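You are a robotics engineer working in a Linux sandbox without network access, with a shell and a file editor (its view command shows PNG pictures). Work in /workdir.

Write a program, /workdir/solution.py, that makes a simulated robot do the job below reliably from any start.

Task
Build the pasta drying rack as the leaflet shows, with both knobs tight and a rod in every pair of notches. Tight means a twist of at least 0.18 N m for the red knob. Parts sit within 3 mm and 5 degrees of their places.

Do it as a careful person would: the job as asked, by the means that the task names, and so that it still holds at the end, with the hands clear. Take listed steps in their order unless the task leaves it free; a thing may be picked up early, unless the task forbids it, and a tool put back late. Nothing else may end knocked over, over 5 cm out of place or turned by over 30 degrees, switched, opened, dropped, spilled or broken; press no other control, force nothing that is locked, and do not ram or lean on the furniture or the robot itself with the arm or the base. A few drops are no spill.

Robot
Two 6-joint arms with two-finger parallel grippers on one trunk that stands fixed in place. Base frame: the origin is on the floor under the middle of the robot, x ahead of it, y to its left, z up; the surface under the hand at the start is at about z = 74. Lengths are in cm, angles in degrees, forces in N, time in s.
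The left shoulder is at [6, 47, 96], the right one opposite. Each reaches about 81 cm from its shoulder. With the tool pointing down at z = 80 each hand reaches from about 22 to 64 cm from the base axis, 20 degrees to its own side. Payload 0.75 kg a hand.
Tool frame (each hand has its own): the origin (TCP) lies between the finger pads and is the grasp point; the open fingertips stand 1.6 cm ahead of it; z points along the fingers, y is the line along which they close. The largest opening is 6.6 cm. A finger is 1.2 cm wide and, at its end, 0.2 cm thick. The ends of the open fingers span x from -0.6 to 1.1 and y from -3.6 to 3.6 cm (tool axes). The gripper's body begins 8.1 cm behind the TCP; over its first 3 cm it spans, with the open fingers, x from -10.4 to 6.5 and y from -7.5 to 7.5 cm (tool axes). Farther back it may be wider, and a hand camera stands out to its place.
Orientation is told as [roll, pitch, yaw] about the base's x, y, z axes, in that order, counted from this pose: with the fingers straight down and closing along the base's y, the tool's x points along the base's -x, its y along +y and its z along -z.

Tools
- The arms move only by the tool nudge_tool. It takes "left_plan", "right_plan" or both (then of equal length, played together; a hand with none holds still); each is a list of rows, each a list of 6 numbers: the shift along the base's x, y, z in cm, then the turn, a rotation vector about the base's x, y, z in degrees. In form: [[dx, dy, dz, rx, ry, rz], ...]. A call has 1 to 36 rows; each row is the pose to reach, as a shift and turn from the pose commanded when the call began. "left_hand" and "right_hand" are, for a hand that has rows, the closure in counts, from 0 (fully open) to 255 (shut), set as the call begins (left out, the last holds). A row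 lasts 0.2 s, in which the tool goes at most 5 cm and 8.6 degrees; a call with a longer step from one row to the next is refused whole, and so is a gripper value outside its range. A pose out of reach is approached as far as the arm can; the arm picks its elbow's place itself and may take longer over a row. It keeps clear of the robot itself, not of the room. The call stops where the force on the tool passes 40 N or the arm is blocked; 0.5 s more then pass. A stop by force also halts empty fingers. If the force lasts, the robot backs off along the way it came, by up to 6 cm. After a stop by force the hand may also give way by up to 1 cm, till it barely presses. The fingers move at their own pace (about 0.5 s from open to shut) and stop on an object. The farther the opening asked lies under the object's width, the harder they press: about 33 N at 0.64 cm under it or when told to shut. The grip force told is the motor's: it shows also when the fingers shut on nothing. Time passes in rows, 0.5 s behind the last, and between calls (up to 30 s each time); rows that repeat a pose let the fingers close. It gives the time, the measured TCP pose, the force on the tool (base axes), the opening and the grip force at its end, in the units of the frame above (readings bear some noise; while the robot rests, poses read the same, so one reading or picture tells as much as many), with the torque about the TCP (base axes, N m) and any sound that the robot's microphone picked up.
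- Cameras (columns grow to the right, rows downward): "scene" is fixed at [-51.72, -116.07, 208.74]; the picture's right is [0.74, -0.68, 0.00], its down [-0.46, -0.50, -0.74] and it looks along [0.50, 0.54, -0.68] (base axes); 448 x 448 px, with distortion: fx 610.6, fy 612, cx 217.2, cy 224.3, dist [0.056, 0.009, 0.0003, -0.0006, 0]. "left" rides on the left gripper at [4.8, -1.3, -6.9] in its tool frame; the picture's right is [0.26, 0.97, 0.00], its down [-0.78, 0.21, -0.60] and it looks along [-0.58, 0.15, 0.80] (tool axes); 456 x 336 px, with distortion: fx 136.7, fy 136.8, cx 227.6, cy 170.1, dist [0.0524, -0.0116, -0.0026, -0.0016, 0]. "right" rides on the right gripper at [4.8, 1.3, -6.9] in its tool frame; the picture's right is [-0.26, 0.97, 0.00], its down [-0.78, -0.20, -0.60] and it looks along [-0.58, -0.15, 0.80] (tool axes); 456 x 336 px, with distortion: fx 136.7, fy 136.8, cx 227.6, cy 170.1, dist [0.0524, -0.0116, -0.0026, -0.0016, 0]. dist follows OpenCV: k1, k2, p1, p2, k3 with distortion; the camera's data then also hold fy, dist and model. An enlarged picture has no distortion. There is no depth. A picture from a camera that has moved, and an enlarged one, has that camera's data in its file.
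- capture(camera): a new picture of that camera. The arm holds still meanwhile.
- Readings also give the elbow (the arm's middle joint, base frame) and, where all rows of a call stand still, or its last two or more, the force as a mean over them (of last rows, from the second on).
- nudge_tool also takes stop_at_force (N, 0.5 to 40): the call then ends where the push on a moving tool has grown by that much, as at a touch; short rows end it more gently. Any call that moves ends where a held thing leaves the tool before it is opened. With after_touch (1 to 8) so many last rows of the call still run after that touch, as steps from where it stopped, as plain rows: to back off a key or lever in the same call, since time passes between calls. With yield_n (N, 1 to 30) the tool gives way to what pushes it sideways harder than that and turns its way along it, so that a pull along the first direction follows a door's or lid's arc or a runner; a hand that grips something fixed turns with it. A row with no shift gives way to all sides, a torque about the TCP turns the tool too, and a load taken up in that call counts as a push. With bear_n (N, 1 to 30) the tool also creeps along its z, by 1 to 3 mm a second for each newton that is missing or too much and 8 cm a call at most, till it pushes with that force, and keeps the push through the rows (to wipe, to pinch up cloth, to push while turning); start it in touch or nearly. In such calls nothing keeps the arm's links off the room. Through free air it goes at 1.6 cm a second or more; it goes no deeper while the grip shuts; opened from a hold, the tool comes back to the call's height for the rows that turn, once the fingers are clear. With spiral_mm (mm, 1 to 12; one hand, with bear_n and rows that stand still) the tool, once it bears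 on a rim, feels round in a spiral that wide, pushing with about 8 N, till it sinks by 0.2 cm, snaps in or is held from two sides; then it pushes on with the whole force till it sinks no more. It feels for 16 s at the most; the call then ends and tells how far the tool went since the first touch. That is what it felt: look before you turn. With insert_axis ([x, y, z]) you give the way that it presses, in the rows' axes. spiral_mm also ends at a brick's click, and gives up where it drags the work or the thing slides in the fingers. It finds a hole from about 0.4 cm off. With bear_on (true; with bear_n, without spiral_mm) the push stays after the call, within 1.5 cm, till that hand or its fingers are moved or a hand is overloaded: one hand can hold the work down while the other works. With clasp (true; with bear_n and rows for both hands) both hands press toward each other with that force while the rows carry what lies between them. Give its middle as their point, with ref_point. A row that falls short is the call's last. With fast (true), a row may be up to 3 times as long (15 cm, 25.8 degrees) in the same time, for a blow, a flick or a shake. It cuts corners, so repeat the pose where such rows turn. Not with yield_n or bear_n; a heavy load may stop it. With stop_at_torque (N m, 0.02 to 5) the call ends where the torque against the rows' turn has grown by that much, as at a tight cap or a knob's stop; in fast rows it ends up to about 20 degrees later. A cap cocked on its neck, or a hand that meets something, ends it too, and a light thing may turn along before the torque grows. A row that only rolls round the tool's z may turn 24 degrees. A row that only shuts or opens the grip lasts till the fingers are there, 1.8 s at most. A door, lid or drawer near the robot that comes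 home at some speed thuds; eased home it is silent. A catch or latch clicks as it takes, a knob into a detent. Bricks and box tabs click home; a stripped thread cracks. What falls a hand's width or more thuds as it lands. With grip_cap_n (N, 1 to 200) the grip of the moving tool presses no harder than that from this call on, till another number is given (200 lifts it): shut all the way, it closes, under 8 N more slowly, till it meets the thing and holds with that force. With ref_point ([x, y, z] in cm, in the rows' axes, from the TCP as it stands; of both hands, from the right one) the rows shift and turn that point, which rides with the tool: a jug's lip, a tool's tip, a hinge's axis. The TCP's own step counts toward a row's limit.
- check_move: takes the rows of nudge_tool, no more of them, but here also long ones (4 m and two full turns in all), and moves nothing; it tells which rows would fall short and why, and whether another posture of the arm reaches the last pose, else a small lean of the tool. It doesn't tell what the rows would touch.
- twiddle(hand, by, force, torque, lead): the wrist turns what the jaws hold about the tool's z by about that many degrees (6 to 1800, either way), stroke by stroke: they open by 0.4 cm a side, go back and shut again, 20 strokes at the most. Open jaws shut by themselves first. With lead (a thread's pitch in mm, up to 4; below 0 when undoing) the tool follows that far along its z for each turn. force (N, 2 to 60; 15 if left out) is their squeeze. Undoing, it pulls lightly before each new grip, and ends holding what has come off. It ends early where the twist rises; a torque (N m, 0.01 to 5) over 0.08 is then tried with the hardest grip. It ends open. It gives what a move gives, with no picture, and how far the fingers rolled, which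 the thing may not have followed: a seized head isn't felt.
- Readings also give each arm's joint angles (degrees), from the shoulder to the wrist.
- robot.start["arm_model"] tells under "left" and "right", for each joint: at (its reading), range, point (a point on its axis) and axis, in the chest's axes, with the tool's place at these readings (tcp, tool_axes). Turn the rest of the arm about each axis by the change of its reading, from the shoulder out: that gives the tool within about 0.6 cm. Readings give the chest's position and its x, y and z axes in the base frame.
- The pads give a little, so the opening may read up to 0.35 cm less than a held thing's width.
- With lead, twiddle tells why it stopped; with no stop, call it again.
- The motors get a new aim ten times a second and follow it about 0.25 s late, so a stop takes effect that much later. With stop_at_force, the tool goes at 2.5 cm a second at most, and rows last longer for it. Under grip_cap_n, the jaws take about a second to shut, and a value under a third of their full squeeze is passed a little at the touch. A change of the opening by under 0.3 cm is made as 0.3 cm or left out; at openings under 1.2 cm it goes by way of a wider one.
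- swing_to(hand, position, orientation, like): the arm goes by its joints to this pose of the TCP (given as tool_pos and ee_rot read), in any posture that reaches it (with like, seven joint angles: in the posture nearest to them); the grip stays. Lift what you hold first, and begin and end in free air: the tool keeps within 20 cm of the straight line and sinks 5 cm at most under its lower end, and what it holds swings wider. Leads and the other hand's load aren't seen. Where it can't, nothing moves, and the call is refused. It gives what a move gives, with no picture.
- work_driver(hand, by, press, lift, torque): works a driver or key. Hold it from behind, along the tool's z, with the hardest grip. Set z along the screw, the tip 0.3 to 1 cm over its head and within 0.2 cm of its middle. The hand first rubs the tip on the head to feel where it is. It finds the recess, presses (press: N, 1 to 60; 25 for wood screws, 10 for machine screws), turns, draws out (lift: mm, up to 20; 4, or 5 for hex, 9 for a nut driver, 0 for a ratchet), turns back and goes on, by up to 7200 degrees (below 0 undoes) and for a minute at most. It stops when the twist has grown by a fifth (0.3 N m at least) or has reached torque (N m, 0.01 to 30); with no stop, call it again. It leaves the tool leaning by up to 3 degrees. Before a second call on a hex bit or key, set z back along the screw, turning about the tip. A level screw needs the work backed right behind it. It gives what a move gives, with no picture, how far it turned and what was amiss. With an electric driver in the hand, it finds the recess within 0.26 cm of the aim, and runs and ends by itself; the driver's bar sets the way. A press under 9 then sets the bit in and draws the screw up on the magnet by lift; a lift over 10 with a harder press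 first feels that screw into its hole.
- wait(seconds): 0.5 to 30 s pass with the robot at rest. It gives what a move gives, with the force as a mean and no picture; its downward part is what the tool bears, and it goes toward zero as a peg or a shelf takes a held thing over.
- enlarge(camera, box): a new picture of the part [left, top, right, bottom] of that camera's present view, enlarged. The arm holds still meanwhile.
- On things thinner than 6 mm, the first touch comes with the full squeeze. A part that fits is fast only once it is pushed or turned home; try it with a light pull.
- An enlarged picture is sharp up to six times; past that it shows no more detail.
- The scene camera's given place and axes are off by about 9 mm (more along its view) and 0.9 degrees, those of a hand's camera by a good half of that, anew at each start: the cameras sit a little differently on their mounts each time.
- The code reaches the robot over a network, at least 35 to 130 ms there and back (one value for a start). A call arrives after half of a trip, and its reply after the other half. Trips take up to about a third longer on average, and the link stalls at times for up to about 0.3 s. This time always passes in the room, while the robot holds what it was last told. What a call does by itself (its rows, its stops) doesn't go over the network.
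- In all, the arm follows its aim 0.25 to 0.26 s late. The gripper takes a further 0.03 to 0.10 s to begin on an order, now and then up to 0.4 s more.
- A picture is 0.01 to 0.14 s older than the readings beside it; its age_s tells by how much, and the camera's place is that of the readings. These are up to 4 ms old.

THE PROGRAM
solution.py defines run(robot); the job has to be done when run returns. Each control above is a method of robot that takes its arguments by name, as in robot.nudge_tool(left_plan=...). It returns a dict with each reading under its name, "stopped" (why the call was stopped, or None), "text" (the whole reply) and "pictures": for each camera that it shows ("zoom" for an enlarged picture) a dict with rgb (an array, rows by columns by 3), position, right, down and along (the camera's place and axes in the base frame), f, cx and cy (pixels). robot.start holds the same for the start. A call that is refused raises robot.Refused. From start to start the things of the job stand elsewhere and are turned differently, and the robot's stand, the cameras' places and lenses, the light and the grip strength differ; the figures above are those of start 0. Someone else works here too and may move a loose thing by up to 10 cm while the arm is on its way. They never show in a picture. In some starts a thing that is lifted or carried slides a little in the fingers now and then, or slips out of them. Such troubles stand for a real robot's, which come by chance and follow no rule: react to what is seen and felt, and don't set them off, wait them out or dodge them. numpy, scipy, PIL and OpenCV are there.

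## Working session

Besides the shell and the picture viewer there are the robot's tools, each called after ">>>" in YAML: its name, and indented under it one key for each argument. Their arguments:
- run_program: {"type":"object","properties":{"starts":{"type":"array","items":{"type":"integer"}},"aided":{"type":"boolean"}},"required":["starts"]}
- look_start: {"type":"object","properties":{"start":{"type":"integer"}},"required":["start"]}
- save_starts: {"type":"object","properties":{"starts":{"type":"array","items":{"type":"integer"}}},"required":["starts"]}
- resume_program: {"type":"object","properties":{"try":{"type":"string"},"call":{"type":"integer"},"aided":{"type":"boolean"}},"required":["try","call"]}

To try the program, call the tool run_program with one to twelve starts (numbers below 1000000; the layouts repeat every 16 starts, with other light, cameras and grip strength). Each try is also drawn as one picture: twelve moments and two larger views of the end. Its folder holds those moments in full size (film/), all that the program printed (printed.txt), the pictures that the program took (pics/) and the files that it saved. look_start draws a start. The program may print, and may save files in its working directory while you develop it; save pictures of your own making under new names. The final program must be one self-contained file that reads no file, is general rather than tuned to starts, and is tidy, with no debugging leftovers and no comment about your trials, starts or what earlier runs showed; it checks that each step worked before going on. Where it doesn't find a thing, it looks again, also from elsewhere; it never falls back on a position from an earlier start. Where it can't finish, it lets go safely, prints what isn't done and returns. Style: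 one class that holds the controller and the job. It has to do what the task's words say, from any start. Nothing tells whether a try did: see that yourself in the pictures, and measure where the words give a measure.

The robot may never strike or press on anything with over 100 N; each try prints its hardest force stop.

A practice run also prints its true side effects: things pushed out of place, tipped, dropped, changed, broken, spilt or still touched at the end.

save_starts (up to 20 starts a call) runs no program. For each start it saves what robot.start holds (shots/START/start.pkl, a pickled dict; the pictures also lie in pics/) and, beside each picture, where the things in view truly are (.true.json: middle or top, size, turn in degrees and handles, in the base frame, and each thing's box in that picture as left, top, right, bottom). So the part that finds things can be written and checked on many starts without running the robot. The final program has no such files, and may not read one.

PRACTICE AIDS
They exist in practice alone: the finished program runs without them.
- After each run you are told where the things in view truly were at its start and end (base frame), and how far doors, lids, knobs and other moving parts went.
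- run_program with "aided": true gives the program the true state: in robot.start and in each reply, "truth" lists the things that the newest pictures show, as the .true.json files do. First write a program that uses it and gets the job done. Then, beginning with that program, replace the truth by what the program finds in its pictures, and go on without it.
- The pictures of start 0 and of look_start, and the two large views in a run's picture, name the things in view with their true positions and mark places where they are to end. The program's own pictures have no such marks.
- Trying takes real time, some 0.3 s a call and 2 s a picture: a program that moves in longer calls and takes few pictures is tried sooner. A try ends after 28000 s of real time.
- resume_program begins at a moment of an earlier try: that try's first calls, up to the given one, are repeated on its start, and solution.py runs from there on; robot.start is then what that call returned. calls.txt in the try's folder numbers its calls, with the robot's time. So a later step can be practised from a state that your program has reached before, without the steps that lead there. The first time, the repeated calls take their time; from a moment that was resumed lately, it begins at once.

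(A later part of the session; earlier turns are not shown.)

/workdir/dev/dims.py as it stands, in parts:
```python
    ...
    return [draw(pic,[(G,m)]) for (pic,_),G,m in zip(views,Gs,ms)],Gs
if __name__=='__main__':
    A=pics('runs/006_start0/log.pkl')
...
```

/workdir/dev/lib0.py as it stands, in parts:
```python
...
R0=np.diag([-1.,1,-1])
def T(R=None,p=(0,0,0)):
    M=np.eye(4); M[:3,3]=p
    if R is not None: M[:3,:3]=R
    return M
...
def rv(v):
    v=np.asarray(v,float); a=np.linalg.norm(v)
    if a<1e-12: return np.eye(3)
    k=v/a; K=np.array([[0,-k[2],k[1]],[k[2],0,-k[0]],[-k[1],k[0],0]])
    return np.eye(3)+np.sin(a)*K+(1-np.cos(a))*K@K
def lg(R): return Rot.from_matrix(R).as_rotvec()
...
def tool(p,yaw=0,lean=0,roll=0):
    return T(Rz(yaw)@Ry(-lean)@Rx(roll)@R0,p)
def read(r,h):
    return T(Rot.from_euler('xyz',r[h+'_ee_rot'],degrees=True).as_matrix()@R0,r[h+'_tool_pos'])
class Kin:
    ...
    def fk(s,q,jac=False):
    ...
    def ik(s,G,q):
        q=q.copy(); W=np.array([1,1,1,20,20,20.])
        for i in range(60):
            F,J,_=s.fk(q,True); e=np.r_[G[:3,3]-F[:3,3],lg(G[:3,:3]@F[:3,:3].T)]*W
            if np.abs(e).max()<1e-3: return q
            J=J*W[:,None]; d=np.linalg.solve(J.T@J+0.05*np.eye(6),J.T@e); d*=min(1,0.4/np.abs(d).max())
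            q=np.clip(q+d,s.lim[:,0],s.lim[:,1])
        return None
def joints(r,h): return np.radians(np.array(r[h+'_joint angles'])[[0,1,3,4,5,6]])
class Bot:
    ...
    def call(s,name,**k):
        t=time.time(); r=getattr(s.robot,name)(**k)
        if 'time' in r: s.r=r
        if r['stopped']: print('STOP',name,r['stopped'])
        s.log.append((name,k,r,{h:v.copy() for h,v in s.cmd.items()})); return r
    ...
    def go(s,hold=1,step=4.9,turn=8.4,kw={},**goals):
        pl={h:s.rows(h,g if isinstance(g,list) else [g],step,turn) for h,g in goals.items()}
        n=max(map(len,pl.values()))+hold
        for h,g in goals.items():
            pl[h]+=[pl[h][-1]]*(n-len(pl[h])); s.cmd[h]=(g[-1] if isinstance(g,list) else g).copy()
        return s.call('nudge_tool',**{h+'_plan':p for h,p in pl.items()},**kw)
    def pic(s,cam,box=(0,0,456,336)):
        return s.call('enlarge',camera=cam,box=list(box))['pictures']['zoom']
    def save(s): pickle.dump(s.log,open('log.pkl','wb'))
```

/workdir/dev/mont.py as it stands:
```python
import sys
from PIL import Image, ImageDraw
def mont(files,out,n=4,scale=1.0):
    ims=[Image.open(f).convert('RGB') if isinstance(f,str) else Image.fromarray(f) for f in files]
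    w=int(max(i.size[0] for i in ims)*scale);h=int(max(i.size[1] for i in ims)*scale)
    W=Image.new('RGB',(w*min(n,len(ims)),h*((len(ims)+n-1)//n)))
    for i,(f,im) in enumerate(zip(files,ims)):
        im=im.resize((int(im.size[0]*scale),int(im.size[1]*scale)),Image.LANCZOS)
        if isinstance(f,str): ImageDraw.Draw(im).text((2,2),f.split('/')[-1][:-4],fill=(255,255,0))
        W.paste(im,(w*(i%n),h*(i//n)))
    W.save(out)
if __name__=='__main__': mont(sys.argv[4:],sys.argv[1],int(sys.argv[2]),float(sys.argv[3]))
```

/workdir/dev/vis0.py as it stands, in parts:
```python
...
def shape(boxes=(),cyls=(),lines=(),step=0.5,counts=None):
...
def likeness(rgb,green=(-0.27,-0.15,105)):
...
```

```bash
cd /workdir
cat > dev/fric.py <<'E'
import sys; sys.path.insert(0,'/workdir/dev')
from lib0 import *; import pickle
from scipy.optimize import least_squares
np.set_printoptions(linewidth=200,suppress=True,precision=2)
def grav(k,q):
    G,J,P=k.fk(q,True); A=J[3:].T
    ms=[(0.8,P[1]*.3+P[2]*.7,2),(0.9,P[2]*.4+P[4]*.6,3),(0.7,(G@[-1.5,0,-11,1])[:3],6)]
    tau=np.zeros(6)
    for m,c,n in ms:
        for j in range(n): tau[j]+=A[j]@np.cross(c-P[j],[0,0,-9.81*m])/100
    return tau
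for s in (0,5,4):
    log=pickle.load(open(f'runs/005_start{s}/log.pkl','rb')); st=log[0][2]; k=Kin(st,'right')
    D=[];prev=log[1][3]['right']
    for n,kw,r,c in log[2:]:
        if n=='nudge_tool':
            q=k.ik(read(r,'right'),joints(r,'right')); G=c['right']; qc=k.ik(G,q)
            w=lg(prev[:3,:3]@G[:3,:3].T); N=len(kw['right_plan'])-2
            Gb=T(rv(w/N)@G[:3,:3],G[:3,3]+(prev[:3,3]-G[:3,3])/N); dq=np.degrees(qc-k.ik(Gb,qc)); prev=G
            J=k.fk(q,True)[1]; tau=J.T@np.r_[np.array(r['right_mean force'])/100,r['right_moment']]
            D.append((G,q,dq,grav(k,q),tau))
    def es(x): return np.array([np.degrees(k.ik(T(G[:3,:3]@rv(x[3:6]),G[:3,3]+x[:3]),q)-q) for G,q,dq,g,t in D])
    dq=np.array([d[2] for d in D]); g=np.array([d[3] for d in D]); tau=np.array([d[4] for d in D]); sg=np.clip(dq/0.7,-1,1)
    e0=es(np.zeros(6)); dE=np.array([(es(v*h)-e0)/h for v,h in zip(np.eye(6),[.2]*3+[.005]*3)])
    def res(x): return np.r_[(e0+np.tensordot(x[:6],dE,1)-x[6:12]*sg-x[12:18]*g).ravel(),x[12:18]*.2]
    x=least_squares(res,np.zeros(18),loss='soft_l1',f_scale=0.15).x
    e=e0+np.tensordot(x[:6],dE,1)
    print(s,'dp',x[:3],'dr',np.degrees(x[3:6]),'start rot',np.degrees(lg(R0.T@read(st,'right')[:3,:3])),'\n dead',x[6:12],'sag',x[12:],'res',res(x)[:-6].reshape(-1,6).std(0))
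    for j in range(6):
        p=np.polyfit(tau[:,j],e[:,j],1); print('  j',j,'deg/Nm',p,'res',(np.polyval(p,tau[:,j])-e[:,j]).std().round(2),end='')
    print()
    if s==0: print(np.c_[dq,e,tau][:12])
E
time python3 dev/fric.py
```

```text
0 dp [0.13 0.11 0.89] dr [-0.15 -0.35 -0.41] start rot [ 0.6  0.5 -0.3] 
 dead [0.02 0.86 0.32 0.15 0.28 0.2 ] sag [-0.   -0.14 -0.13 -0.85  0.39 -0.33] res [0.1  0.4  0.21 0.13 0.19 0.18]
  j 0 deg/Nm [-0.1   0.02] res 0.1  j 1 deg/Nm [ 1.13 -1.61] res 0.57  j 2 deg/Nm [-0.14 -0.52] res 0.25  j 3 deg/Nm [-1.56 -0.03] res 0.2  j 4 deg/Nm [0.05 0.06] res 0.3  j 5 deg/Nm [-0.51 -0.02] res 0.29
[[  3.93   3.65  -1.02  -3.2   -3.51  -0.8    0.22  -0.24  -0.75  -0.38  -0.23  -0.04  -0.21   0.46   1.94   0.25   1.28   0.06]
 [ -1.5   15.35 -27.26   1.41  18.22  -0.18  -0.11  -0.36  -0.75   0.     0.23   0.02  -0.18   0.68   1.85  -0.01   1.57   0.01]
 [ -3.81  -2.23   2.84   5.53  -2.19  -0.13   0.12  -2.19   0.35   0.29  -0.56  -0.09  -0.79  -0.32  -2.85  -0.03  -2.42   0.  ]
 [  4.18   5.01  -1.73  -8.29  -2.3   11.35   0.04  -0.27  -0.72  -0.61  -0.32   0.56  -0.09   0.58   2.29   0.29   1.8    0.05]
 [ -1.23   1.72  -3.46  -0.2    3.92  -8.6    0.03  -0.47  -0.67   0.05   0.16  -0.06   0.04   0.98   2.67  -0.17   1.97   0.05]
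 [ -3.5   -5.32   7.58   3.53  -1.8   -7.48   0.01  -2.    -0.01   0.5   -0.25  -0.69  -0.44  -0.09  -2.57   0.02  -1.93   0.01]
 [  4.74   0.39   1.3   -6.01  -4.24  12.59  -0.15  -1.8   -0.21  -0.22  -0.12   0.04   0.02   0.29  -2.14   0.03  -1.5    0.04]
 [ -0.69  -0.16  -0.37   1.88   0.37   7.03  -0.11  -0.42  -0.91   0.1    0.29   0.06   0.34   0.65   2.04  -0.19   1.3   -0.04]
 [ -0.31   0.51  -1.14  -0.87   0.97  -8.53  -0.06  -0.39  -0.78   0.12   0.17  -0.24   0.39   1.1    2.66  -0.01   1.95   0.01]
 [  1.67   0.06   0.24  -1.54  -0.75   9.6    0.07  -1.8   -0.42  -0.04   0.04   0.41  -0.46  -0.03  -2.58  -0.02  -1.99  -0.  ]
 [  3.47   5.17 -13.32  -1.83  13.18   4.38   0.05  -0.54  -0.67  -0.43   0.28   0.38  -0.09   0.89   2.09   0.08   1.74  -0.06]
 [ -3.04  -1.05   9.46   2.3  -14.03   0.03   0.08  -1.98  -0.3    0.05   0.08   0.11  -0.     0.42  -2.4   -0.05  -1.85  -0.03]]
5 dp [ 0.02 -0.04  0.62] dr [-0.33 -0.12 -0.11] start rot [ 0.7  0.4 -0.2] 
 dead [-0.04  0.83  0.4   0.16  0.24  0.16] sag [ 0.   -0.11 -0.18 -0.33 -0.11 -0.1 ] res [0.1  0.4  0.29 0.09 0.23 0.12]
  j 0 deg/Nm [-0.13 -0.02] res 0.09  j 1 deg/Nm [ 0.88 -1.28] res 0.64  j 2 deg/Nm [-0.18 -0.66] res 0.27  j 3 deg/Nm [-1.11  0.01] res 0.15  j 4 deg/Nm [0.09 0.01] res 0.3  j 5 deg/Nm [-1.91 -0.01] res 0.19
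4 dp [0.06 0.01 0.72] dr [-0.07 -0.29 -0.38] start rot [ 0.6  0.6 -0.4] 
 dead [0.08 0.88 0.53 0.15 0.25 0.28] sag [-0.   -0.14 -0.13 -0.83 -0.05  0.18] res [0.11 0.47 0.21 0.12 0.16 0.18]
  j 0 deg/Nm [-0.08 -0.06] res 0.13  j 1 deg/Nm [ 0.56 -1.23] res 0.72  j 2 deg/Nm [-0.21 -0.42] res 0.25  j 3 deg/Nm [-0.85  0.03] res 0.2  j 4 deg/Nm [ 0.09 -0.07] res 0.23  j 5 deg/Nm [-2.84  0.02] res 0.31
real	0m2.039s
user	0m1.901s
sys	0m0.133s
```

```bash
cd /workdir; cat > dev/kin1.py <<'E'
import numpy as np
from lib0 import T,inv,rv,lg,read,Rz,Ry,Rx,R0,tool
SH={'left':np.array([6,47,96.]),'right':np.array([6,-47,96.])}
L1,L2,L3,BEND=np.hypot(30,6),30.,20.,np.arctan2(6,30)
RT=np.array([[0,0,1],[0,1,0],[-1,0,0.]])
def turn(ax,a):
    a=np.asarray(a,float); R=np.zeros(a.shape+(3,3)); i,j=(ax+1)%3,(ax+2)%3
    R[...,ax,ax]=1; R[...,i,i]=R[...,j,j]=np.cos(a); R[...,j,i]=np.sin(a); R[...,i,j]=-np.sin(a); return R
def fk(h,q):
    A=turn(2,q[...,0]); e=SH[h]+L1*(A@turn(1,q[...,1]+BEND))[...,2]; F=A@turn(1,q[...,1]+q[...,2]-np.pi/2); w=e+L2*F[...,0]
    R=F@turn(0,q[...,3])@turn(1,q[...,4])@turn(0,q[...,5])@RT
    G=np.zeros(q.shape[:-1]+(4,4)); G[...,3,3]=1; G[...,:3,:3]=R; G[...,:3,3]=w+L3*R[...,2]; return G
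def ik(h,G,roll=0.):
    w=G[...,:3,3]-L3*G[...,:3,2]-SH[h]; a=np.arctan2(w[...,1],w[...,0]); D=np.linalg.norm(w,axis=-1); up=np.arccos(w[...,2]/D)
    u=up-np.arccos(np.clip((L1**2+D**2-L2**2)/(2*L1*D),-1,1)); f=up+np.arccos(np.clip((L2**2+D**2-L1**2)/(2*L2*D),-1,1))
    M=np.swapaxes(turn(2,a)@turn(1,f-np.pi/2),-1,-2)@G[...,:3,:3]@RT.T
    r=np.arctan2(M[...,1,0],-M[...,2,0]); s=np.where(np.cos(r-roll)<0,-1,1)
    return np.stack([a,u-BEND,f-u+BEND,np.arctan2(s*M[...,1,0],-s*M[...,2,0]),s*np.arccos(np.clip(M[...,0,0],-1,1)),np.arctan2(s*M[...,0,1],s*M[...,0,2])],-1)
def joints(r,h):
    s=1 if h=='right' else -1
    return np.radians(np.array(r[h+'_joint angles'])[[0,1,3,4,5,6]])*[s,1,1,s,1,s]
if __name__=='__main__':
    import pickle
    for n,k,r,c in pickle.load(open('/workdir/runs/005_start0/log.pkl','rb'))[:14]:
        if 'time' in r:
            for h in SH: print(h,np.round(np.degrees(ik(h,read(r,h))-joints(r,h)),2),np.abs(fk(h,ik(h,read(r,h)))-read(r,h)).max().round(6))
E
python3 dev/kin1.py | tail -5; cat > solution.py <<'E'
import sys; sys.path.insert(0,'/workdir/dev')
from lib0 import *
import kin1 as K
def run(robot):
    b=Bot(robot); h='right'; np.set_printoptions(linewidth=200,suppress=True,precision=2)
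    out=open('out.txt','w')
    from scipy.spatial.transform import Rotation as Rot
    def swing(G,q=None):
        t=b.r['time']; kw={} if q is None else dict(like=[float(x) for x in np.degrees(np.insert(q,2,0))])
        b.call('swing_to',hand=h,position=[float(x) for x in G[:3,3]],orientation=[float(x) for x in Rot.from_matrix(G[:3,:3]@R0).as_euler('xyz',degrees=True)],**kw); b.cmd[h]=G
        print('swing',round(b.r['time']-t,1),np.degrees(K.ik(h,G)-K.ik(h,read(b.r,h))),b.r['right_joint angles'])
    G=tool([38,-22,95],0); swing(G)
    p=robot.start['pictures']['scene']; d=G[:3,3]+[0,0,10]-p['position']; u,v=[int(p['f']*(d@p[a])/(d@p['along'])+p[c]) for a,c in(('right','cx'),('down','cy'))]; w=int(p['f']*17/(d@p['along']))
    b.pic('scene',[u-w,v-w,u+w,v+w])
    for yaw in (-70,70):
        b.go(right=tool([38,-22,95],yaw)); b.pic('scene',[u-w,v-w,u+w,v+w])
    b.go(right=G)
    q=K.ik(h,G)
    for j,st in ((1,.4),(2,.25),(4,.2),(0,.15)):
        for sg in [1]*6+[-1]*8+[1]*2:
            q=q.copy(); q[j]+=np.radians(st*sg); b.go(right=K.fk(h,q),hold=0)
            print(j,np.degrees(q[j]).round(2),np.degrees(K.ik(h,read(b.r,h))),file=out)
    G=tool([40,-20,92],40,65); swing(G,K.ik(h,G))
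    G=tool([38,-22,92],0); swing(G,K.ik(h,G))
    q0=K.ik(h,G); q1=K.ik(h,tool([40,-20,92],30,65)); print(np.degrees(q0),np.degrees(q1))
    for a,c in((q0,q1),(q1,q0)):
        t=b.r['time']; b.go(right=[K.fk(h,a+(c-a)*x) for x in np.linspace(0,1,13)[1:]]); print(round(b.r['time']-t,1),b.r['right_joint angles'])
    b.save()
E
```

```text
right [-0.03 -0.03 -0.06 -0.    0.09  0.08] 0.0
left [-0.06 -0.08 -0.01  0.01  0.03 -0.16] 0.0
right [-0.05 -0.17  0.14  0.02 -0.04  0.01] 0.0
left [-0.04 -0.12  0.04  0.01  0.02 -0.15] 0.0
right [-0.08 -0.14  0.14  0.07 -0.01 -0.02] 0.0
```

>>> run_program:
  starts: [2]

```text
start 2: the program ran to its end; ended at 72 s after 75 calls; force stops 0; side effects: none; picture: runs/007_start2/film.png
truly, at the start (base frame, cm): rack base middle [58.6, -6.7, 75.5], turned 87.0 degrees; flour tray middle [50.6, -48.8, 74.9], turned 166.0 degrees; square upright middle [53.2, -25.7, 75.3], turned -98.0 degrees; notched bearer middle [29.2, -9.8, 74.9], turned -94.0 degrees; square upright middle [51.8, -35.6, 75.3], turned -99.0 degrees; notched bearer middle [37.7, -11.2, 74.9], turned -85.0 degrees; drying rod middle [54.8, 45.4, 74.7], turned 171.0 degrees; drying rod middle [44.0, 34.5, 75.6], turned 0.0 degrees; drying rod middle [44.0, 31.3, 75.6], turned 0.0 degrees; drying rod middle [44.0, 28.1, 75.6], turned 0.0 degrees; drying rod middle [44.0, 24.9, 75.6], turned 0.0 degrees; drying rod middle [44.0, 21.7, 75.6], turned 0.0 degrees; drying rod middle [39.1, 11.4, 74.7], turned 0.0 degrees; drying rod middle [44.0, 15.3, 75.6], turned 0.0 degrees; red knob middle [46.0, -18.2, 75.1], turned 46.0 degrees; red knob middle [36.8, -34.1, 75.1], turned -7.0 degrees
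truly, at the end (base frame, cm): rack base middle [58.6, -6.7, 75.5], turned 87.0 degrees; flour tray middle [50.6, -48.8, 74.9], turned 166.0 degrees; square upright middle [53.2, -25.7, 75.3], turned -98.0 degrees; notched bearer middle [29.2, -9.8, 74.9], turned -94.0 degrees; square upright middle [51.8, -35.6, 75.3], turned -99.0 degrees; notched bearer middle [37.7, -11.2, 74.9], turned -85.0 degrees; drying rod middle [54.8, 45.4, 74.7], turned 171.0 degrees; drying rod middle [44.0, 34.5, 75.6], turned 0.0 degrees; drying rod middle [44.0, 31.3, 75.6], turned 0.0 degrees; drying rod middle [44.0, 28.1, 75.6], turned 0.0 degrees; drying rod middle [44.0, 24.9, 75.6], turned 0.0 degrees; drying rod middle [44.0, 21.7, 75.6], turned 0.0 degrees; drying rod middle [39.1, 11.4, 74.7], turned 0.0 degrees; drying rod middle [44.0, 15.3, 75.6], turned 0.0 degrees; red knob middle [46.0, -18.2, 75.1], turned 46.0 degrees; red knob middle [36.8, -34.1, 75.1], turned -7.0 degrees
swing 1.2 [ 0.04 -0.13 -0.04 -0.03 -0.19 -0.15] [37.9, 12.1, 0.0, 95.8, 0.0, 72.5, 38.1]
swing 2.8 [-0.04 -1.14  0.21 -0.14 -0.87 -0.04] [37.4, 6.2, 0.0, 140.8, -4.5, -30.3, 2.8]
swing 2.7 [ 0.18 -0.1  -1.13  0.01  0.59  0.38] [37.8, 14.0, 0.0, 100.2, 0.0, 66.4, 37.6]
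[38.   13.8  99.16  0.   67.04 38.  ] [ 44.42   5.43 140.48  24.73 -32.65 -14.99]
3.2 [44.4, 6.6, 0.0, 140.3, 24.8, -31.8, -15.1]
3.2 [38.1, 14.2, 0.0, 99.9, 0.0, 66.8, 38.1]
```

```bash
cd /workdir; python3 - <<'E'
import numpy as np,re
L=[[float(x) for x in re.sub(r'[\[\]]',' ',l).split()] for l in open('runs/007_start2/out.txt')]
L=np.array(L); np.set_printoptions(linewidth=200,suppress=True,precision=2)
for j in (1,2,4,0):
    A=L[L[:,0]==j]; print(j,'cmd',A[:,1]-A[0,1]); print('  got',A[:,2+j]-A[0,1]); print('  others drift',np.ptp(A[:,2:],axis=0))
E
python3 dev/mont.py pics/m3.png 3 1.0 $(ls runs/007_start2/pics/*zoom.png)
```

```text
1 cmd [ 0.   0.4  0.8  1.2  1.6  2.   1.6  1.2  0.8  0.4  0.  -0.4 -0.8 -1.2 -0.8 -0.4]
  got [0.15 0.86 0.98 1.41 1.9  2.14 2.13 2.17 2.1  2.08 1.63 1.19 0.86 0.51 0.49 0.45]
  others drift [0.07 2.02 0.1  0.18 0.32 0.54]
2 cmd [ 0.    0.25  0.5   0.75  1.    1.25  1.    0.75  0.5   0.25  0.   -0.25 -0.5  -0.75 -0.5  -0.25]
  got [ 0.13  0.16  0.71  0.78  1.05  1.27  1.21  1.2   1.23  1.1   0.67  0.51  0.4  -0.12 -0.16 -0.09]
  others drift [0.07 0.08 1.43 0.15 0.23 0.11]
4 cmd [ 0.   0.2  0.4  0.6  0.8  1.   0.8  0.6  0.4  0.2  0.  -0.2 -0.4 -0.6 -0.4 -0.2]
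  got [-0.22 -0.24 -0.18 -0.06  0.42  0.49  0.48  0.78  0.8   0.73  0.31  0.32 -0.16 -0.24 -0.24 -0.35]
  others drift [0.06 0.07 0.18 0.22 1.15 0.17]
0 cmd [ 0.    0.15  0.3   0.45  0.6   0.75  0.6   0.45  0.3   0.15  0.   -0.15 -0.3  -0.45 -0.3  -0.15]
  got [-0.11 -0.13 -0.13  0.46  0.46  0.53  0.53  0.48  0.4   0.18 -0.09 -0.08 -0.09 -0.32 -0.32 -0.32]
  others drift [0.85 0.13 0.15 0.37 0.19 0.73]
```

View /workdir/pics/m3.png

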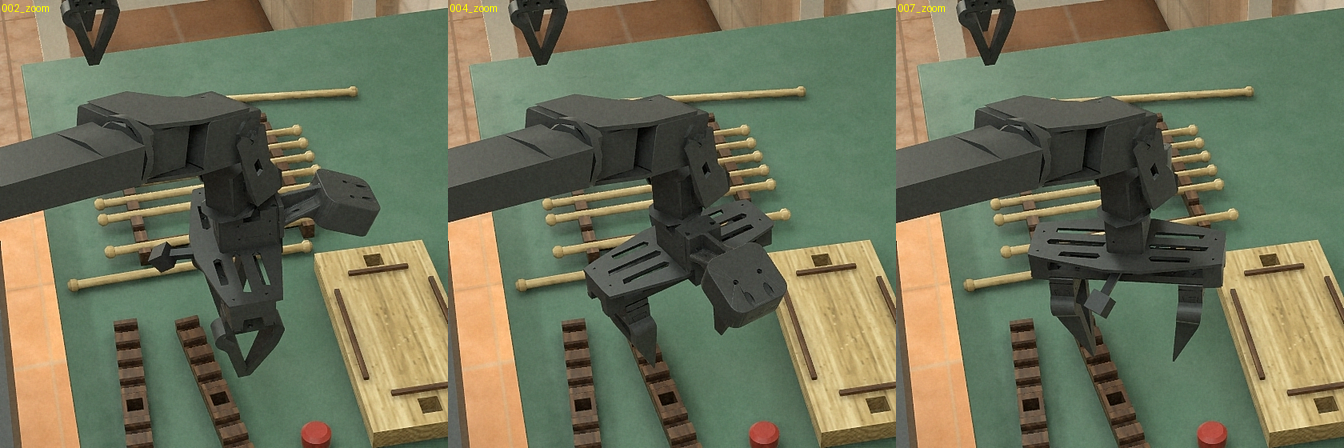

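```bash
cd /workdir; python3 - <<'E'
import sys; sys.path.insert(0,'dev')
import numpy as np,pickle,kin1 as K
from lib0 import *
np.set_printoptions(linewidth=200,suppress=True,precision=2)
log=pickle.load(open('runs/007_start2/log.pkl','rb'))
N=[x for x in log if x[0]=='nudge_tool'][2:67]
q0=K.ik('right',N[0][3]['right'])
for n,k,r,c in N[::1]:
    q=K.ik('right',read(r,'right')); qc=K.ik('right',c['right']); G=K.fk('right',q)
    J=np.array([np.r_[(K.fk('right',q+1e-5*v)[:3,3]-G[:3,3])/100,lg(K.fk('right',q+1e-5*v)[:3,:3]@G[:3,:3].T)]/1e-5 for v in np.eye(6)]).T
    print(np.degrees(qc-q0)[[0,1,2,4]],np.degrees(q-q0),(J.T@np.r_[r['right_wrist_force'],r['right_moment']]).round(1))
E
```

```text
[0. 0. 0. 0.] [ 0.02  0.57  0.28 -0.    0.29 -0.29] [0.2 0.1 1.  0.1 0.5 0. ]
[ 0.   0.4  0.  -0. ] [-0.01  0.55  0.36  0.02  0.08 -0.32] [ 0.2 -0.6 -0.   0.1  0.5  0. ]
[0.  0.8 0.  0. ] [-0.02  1.27  0.34  0.02  0.04  0.07] [-0.5  0.2  1.5 -0.2  0.8  0. ]
[-0.   1.2 -0.   0. ] [-0.02  1.39  0.26  0.02 -0.01  0.07] [-0.1 -0.7 -0.1 -0.   0.4  0. ]
[ 0.   1.6 -0.   0. ] [-0.02  1.82  0.34 -0.04 -0.09  0.08] [ 0.1  0.1  0.8  0.   0.4 -0. ]
[0. 2. 0. 0.] [-0.01  2.3   0.35 -0.03 -0.09  0.07] [ 0.  -0.3  0.7  0.   0.5  0. ]
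[ 0.   2.4 -0.   0. ] [-0.05  2.54  0.31  0.02 -0.08  0.01] [-0.  -0.9 -0.3 -0.   0.4 -0. ]
[0. 2. 0. 0.] [-0.04  2.53  0.34  0.02 -0.1   0.02] [ 0.2 -0.1  0.5  0.1  0.3 -0. ]
[ 0.   1.6 -0.   0. ] [-0.03  2.57  0.27  0.08  0.01  0.01] [ 0.   0.4  0.2 -0.1 -0.1 -0. ]
[-0.   1.2 -0.   0. ] [-0.02  2.51  0.35  0.    0.06  0.04] [-0.1  1.2  0.5  0.  -0.4  0. ]
[0.  0.8 0.  0. ] [-0.02  2.49  0.3  -0.08  0.2   0.17] [-0.1  0.9 -0.6 -0.  -0.8 -0. ]
[ 0.   0.4  0.  -0. ] [-0.01  2.03  0.28 -0.09  0.17  0.2 ] [ 0.2  0.5 -1.   0.1 -0.9 -0. ]
[0. 0. 0. 0.] [ 0.01  1.59  0.34 -0.1   0.05  0.12] [-0.   0.6 -1.3 -0.  -1.1 -0. ]
[-0.  -0.4 -0.   0. ] [-0.01  1.27  0.28 -0.05  0.02  0.1 ] [ 0.1  0.2 -1.6  0.  -1.1 -0. ]
[ 0.  -0.8  0.  -0. ] [ 0.    0.91  0.3  -0.03  0.21  0.1 ] [-0.1  0.9 -0.4 -0.1 -0.9  0. ]
[-0.  -0.4 -0.   0. ] [ 0.03  0.89  0.29 -0.1   0.17  0.15] [ 0.1  0.1 -1.6  0.  -1.  -0. ]
[0. 0. 0. 0.] [ 0.    0.86  0.33 -0.08  0.01  0.22] [ 0.  -0.3 -1.4  0.  -0.7  0. ]
[ 0.   -0.    0.25 -0.  ] [ 0.01  0.87  0.38 -0.01  0.03  0.2 ] [-0.1 -0.6 -1.7 -0.1 -0.8 -0. ]
[ 0.   0.   0.5 -0. ] [ 0.01  0.86  0.41 -0.01  0.01  0.21] [ 0.2 -0.5 -1.4  0.1 -0.9 -0. ]
[ 0.    0.    0.75 -0.  ] [-0.01  0.84  0.96  0.   -0.02  0.18] [-0.1 -0.2 -1.6  0.  -0.9  0. ]
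[0. 0. 1. 0.] [-0.    0.8   1.03  0.   -0.05  0.18] [-0.1 -0.5 -1.5  0.  -0.9  0. ]
[ 0.   -0.    1.25 -0.  ] [ 0.    0.86  1.3  -0.05  0.04  0.2 ] [ 0.4 -0.5 -1.8  0.2 -0.8  0. ]
[ 0.   0.   1.5 -0. ] [ 0.    0.78  1.52 -0.05 -0.1   0.2 ] [-0.1 -0.8 -1.9  0.  -0.9  0. ]
[ 0.   -0.    1.25 -0.  ] [-0.    0.84  1.46 -0.07  0.05  0.19] [-0.2  0.  -0.2 -0.1 -0.3 -0. ]
[0. 0. 1. 0.] [-0.05  0.85  1.44  0.08  0.07  0.1 ] [-0.2  0.2  0.6 -0.1  0.2  0. ]
[ 0.    0.    0.75 -0.  ] [-0.03  0.81  1.48  0.01 -0.01  0.14] [-0.   0.8  1.4  0.1  0.5  0. ]
[ 0.   0.   0.5 -0. ] [-0.04  0.84  1.35  0.01  0.09  0.14] [ 0.   1.1  1.8 -0.1  0.8 -0. ]
[ 0.   -0.    0.25 -0.  ] [-0.02  0.86  0.92 -0.02  0.13  0.17] [-0.2  1.   1.2 -0.2  0.4 -0. ]
[0. 0. 0. 0.] [-0.02  0.84  0.76  0.02  0.03  0.16] [ 0.1  0.7  1.9 -0.   0.9 -0. ]
[ 0.   -0.   -0.25 -0.  ] [ 0.01  0.85  0.65 -0.05  0.06  0.21] [ 0.1  0.8  1.6 -0.   0.8 -0. ]
[ 0.   0.  -0.5 -0. ] [-0.03  0.83  0.12  0.02  0.04  0.16] [-0.   0.5  1.5 -0.   0.8  0. ]
[ 0.   -0.   -0.25 -0.  ] [-0.04  0.84  0.09  0.02  0.07  0.15] [ 0.2  0.3  0.3 -0.   0.2 -0. ]
[0. 0. 0. 0.] [-0.03  0.85  0.16  0.02 -0.01  0.16] [-0.1  0.1  0.6  0.   0.2  0. ]
[0.  0.  0.  0.2] [-0.03  0.82  0.19  0.02 -0.02  0.16] [ 0.4 -0.4 -0.5  0.2 -0.2 -0. ]
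[0.  0.  0.  0.4] [-0.04  0.82  0.22  0.02 -0.04  0.15] [-0.1 -0.6 -1.3 -0.  -0.7  0. ]
[0.  0.  0.  0.6] [-0.01  0.81  0.31  0.01  0.01  0.18] [ 0.1 -0.4 -1.6  0.1 -1.1 -0. ]
[0.  0.  0.  0.8] [-0.01  0.82  0.33 -0.01  0.13  0.19] [-0.2 -0.6 -2.  -0.1 -1.3 -0. ]
[0. 0. 0. 1.] [-0.    0.82  0.36  0.15  0.62  0.24] [ 0.2 -0.1 -0.4  0.  -0.4 -0. ]
[0.  0.  0.  1.2] [-0.05  0.84  0.35  0.21  0.69  0.08] [-0.1 -0.2 -1.   0.1 -0.8  0. ]
[0. 0. 0. 1.] [-0.04  0.83  0.37  0.21  0.68  0.08] [-0.2  0.1 -0.7  0.  -0.7  0. ]
[0.  0.  0.  0.8] [-0.02  0.84  0.33  0.18  0.98  0.11] [0.1 0.5 1.  0.1 0.3 0. ]
[0.  0.  0.  0.6] [-0.03  0.84  0.32  0.18  1.    0.09] [-0.2  0.3  1.1  0.   0.6  0. ]
[0.  0.  0.  0.4] [-0.    0.81  0.34  0.11  0.93  0.15] [-0.3  0.3  0.7 -0.   0.3  0. ]
[0.  0.  0.  0.2] [-0.02  0.77  0.38  0.16  0.5   0.11] [-0.1  0.   0.6 -0.1  0.6 -0. ]
[0. 0. 0. 0.] [-0.02  0.8   0.34  0.17  0.51  0.12] [-0.   0.7  0.8 -0.1  0.4  0. ]
[ 0.   0.   0.  -0.2] [-0.04  0.82  0.31  0.15  0.03  0.1 ] [-0.  -0.2 -0.2  0.   0.1 -0. ]
[ 0.   0.   0.  -0.4] [-0.03  0.82  0.3   0.09 -0.04  0.14] [-0.2 -0.1  0.3 -0.   0.4 -0. ]
[ 0.   0.   0.  -0.2] [-0.02  0.83  0.28  0.09 -0.04  0.15] [-0.3 -0.  -0.4 -0.1 -0.1  0. ]
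[0. 0. 0. 0.] [-0.06  0.81  0.36  0.17 -0.15  0.09] [-0.1 -0.3 -1.9  0.1 -1.   0. ]
[ 0.15  0.   -0.    0.  ] [ 0.04  0.87  0.31  0.09 -0.1   0.31] [-0.1 -0.1 -1.2  0.  -0.7  0. ]
[ 0.3  0.  -0.   0. ] [ 0.02  0.86  0.32  0.23 -0.09 -0.05] [ 0.2 -0.1 -0.8 -0.  -0.5 -0. ]
[0.45 0.   0.   0.  ] [ 0.02  0.86  0.32  0.23 -0.09 -0.05] [ 0.2 -0.1 -0.7  0.  -0.5 -0. ]
[0.6 0.  0.  0. ] [ 0.61  0.81  0.4  -0.14 -0.09  0.15] [ 0.2  0.1 -0.3  0.  -0.4  0. ]
[0.75 0.   0.   0.  ] [ 0.61  0.77  0.46 -0.06 -0.17  0.12] [-0.   0.  -0.7 -0.1 -0.6 -0. ]
[0.9 0.  0.  0. ] [ 0.68  0.78  0.43  0.08 -0.12 -0.05] [ 0.  -0.4 -0.7 -0.1 -0.4 -0. ]
[0.75 0.   0.   0.  ] [ 0.68  0.78  0.43  0.08 -0.12 -0.25] [-0.2  0.2 -0.1 -0.2 -0.3 -0. ]
[0.6 0.  0.  0. ] [ 0.63  0.76  0.42  0.08 -0.11 -0.2 ] [ 0.1  0.3  0.3 -0.  -0.1 -0. ]
[0.45 0.   0.   0.  ] [ 0.55  0.81  0.36  0.15 -0.01 -0.2 ] [ 0.1 -0.4 -0.5 -0.1 -0.1 -0.1]
[ 0.3  0.  -0.   0. ] [ 0.33  0.8   0.33  0.15  0.03 -0.22] [ 0.2  0.7  0.5  0.  -0.1 -0. ]
[ 0.15  0.   -0.    0.  ] [ 0.06  0.77  0.4   0.23 -0.07 -0.41] [-0.   0.4  0.5 -0.1  0.2  0. ]
[0. 0. 0. 0.] [ 0.07  0.8   0.36  0.15  0.   -0.18] [ 0.1  0.2 -0.6  0.1 -0.3 -0. ]
[-0.15  0.    0.    0.  ] [ 0.07  0.74  0.44  0.08 -0.1  -0.16] [-0.3 -0.3 -0.7 -0.1 -0.2  0. ]
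[-0.3  0.   0.   0. ] [-0.16  0.76  0.41  0.08 -0.09 -0.1 ] [-0.  -0.2 -0.8  0.1 -0.3  0.1]
[-0.15  0.    0.    0.  ] [-0.16  0.76  0.41  0.08 -0.09 -0.1 ] [-0.2  0.2 -0.6 -0.  -0.3  0. ]
[0. 0. 0. 0.] [-0.16  0.76  0.41  0.08 -0.09 -0.1 ] [-0.4 -0.2 -1.2 -0.1 -0.6 -0. ]
```

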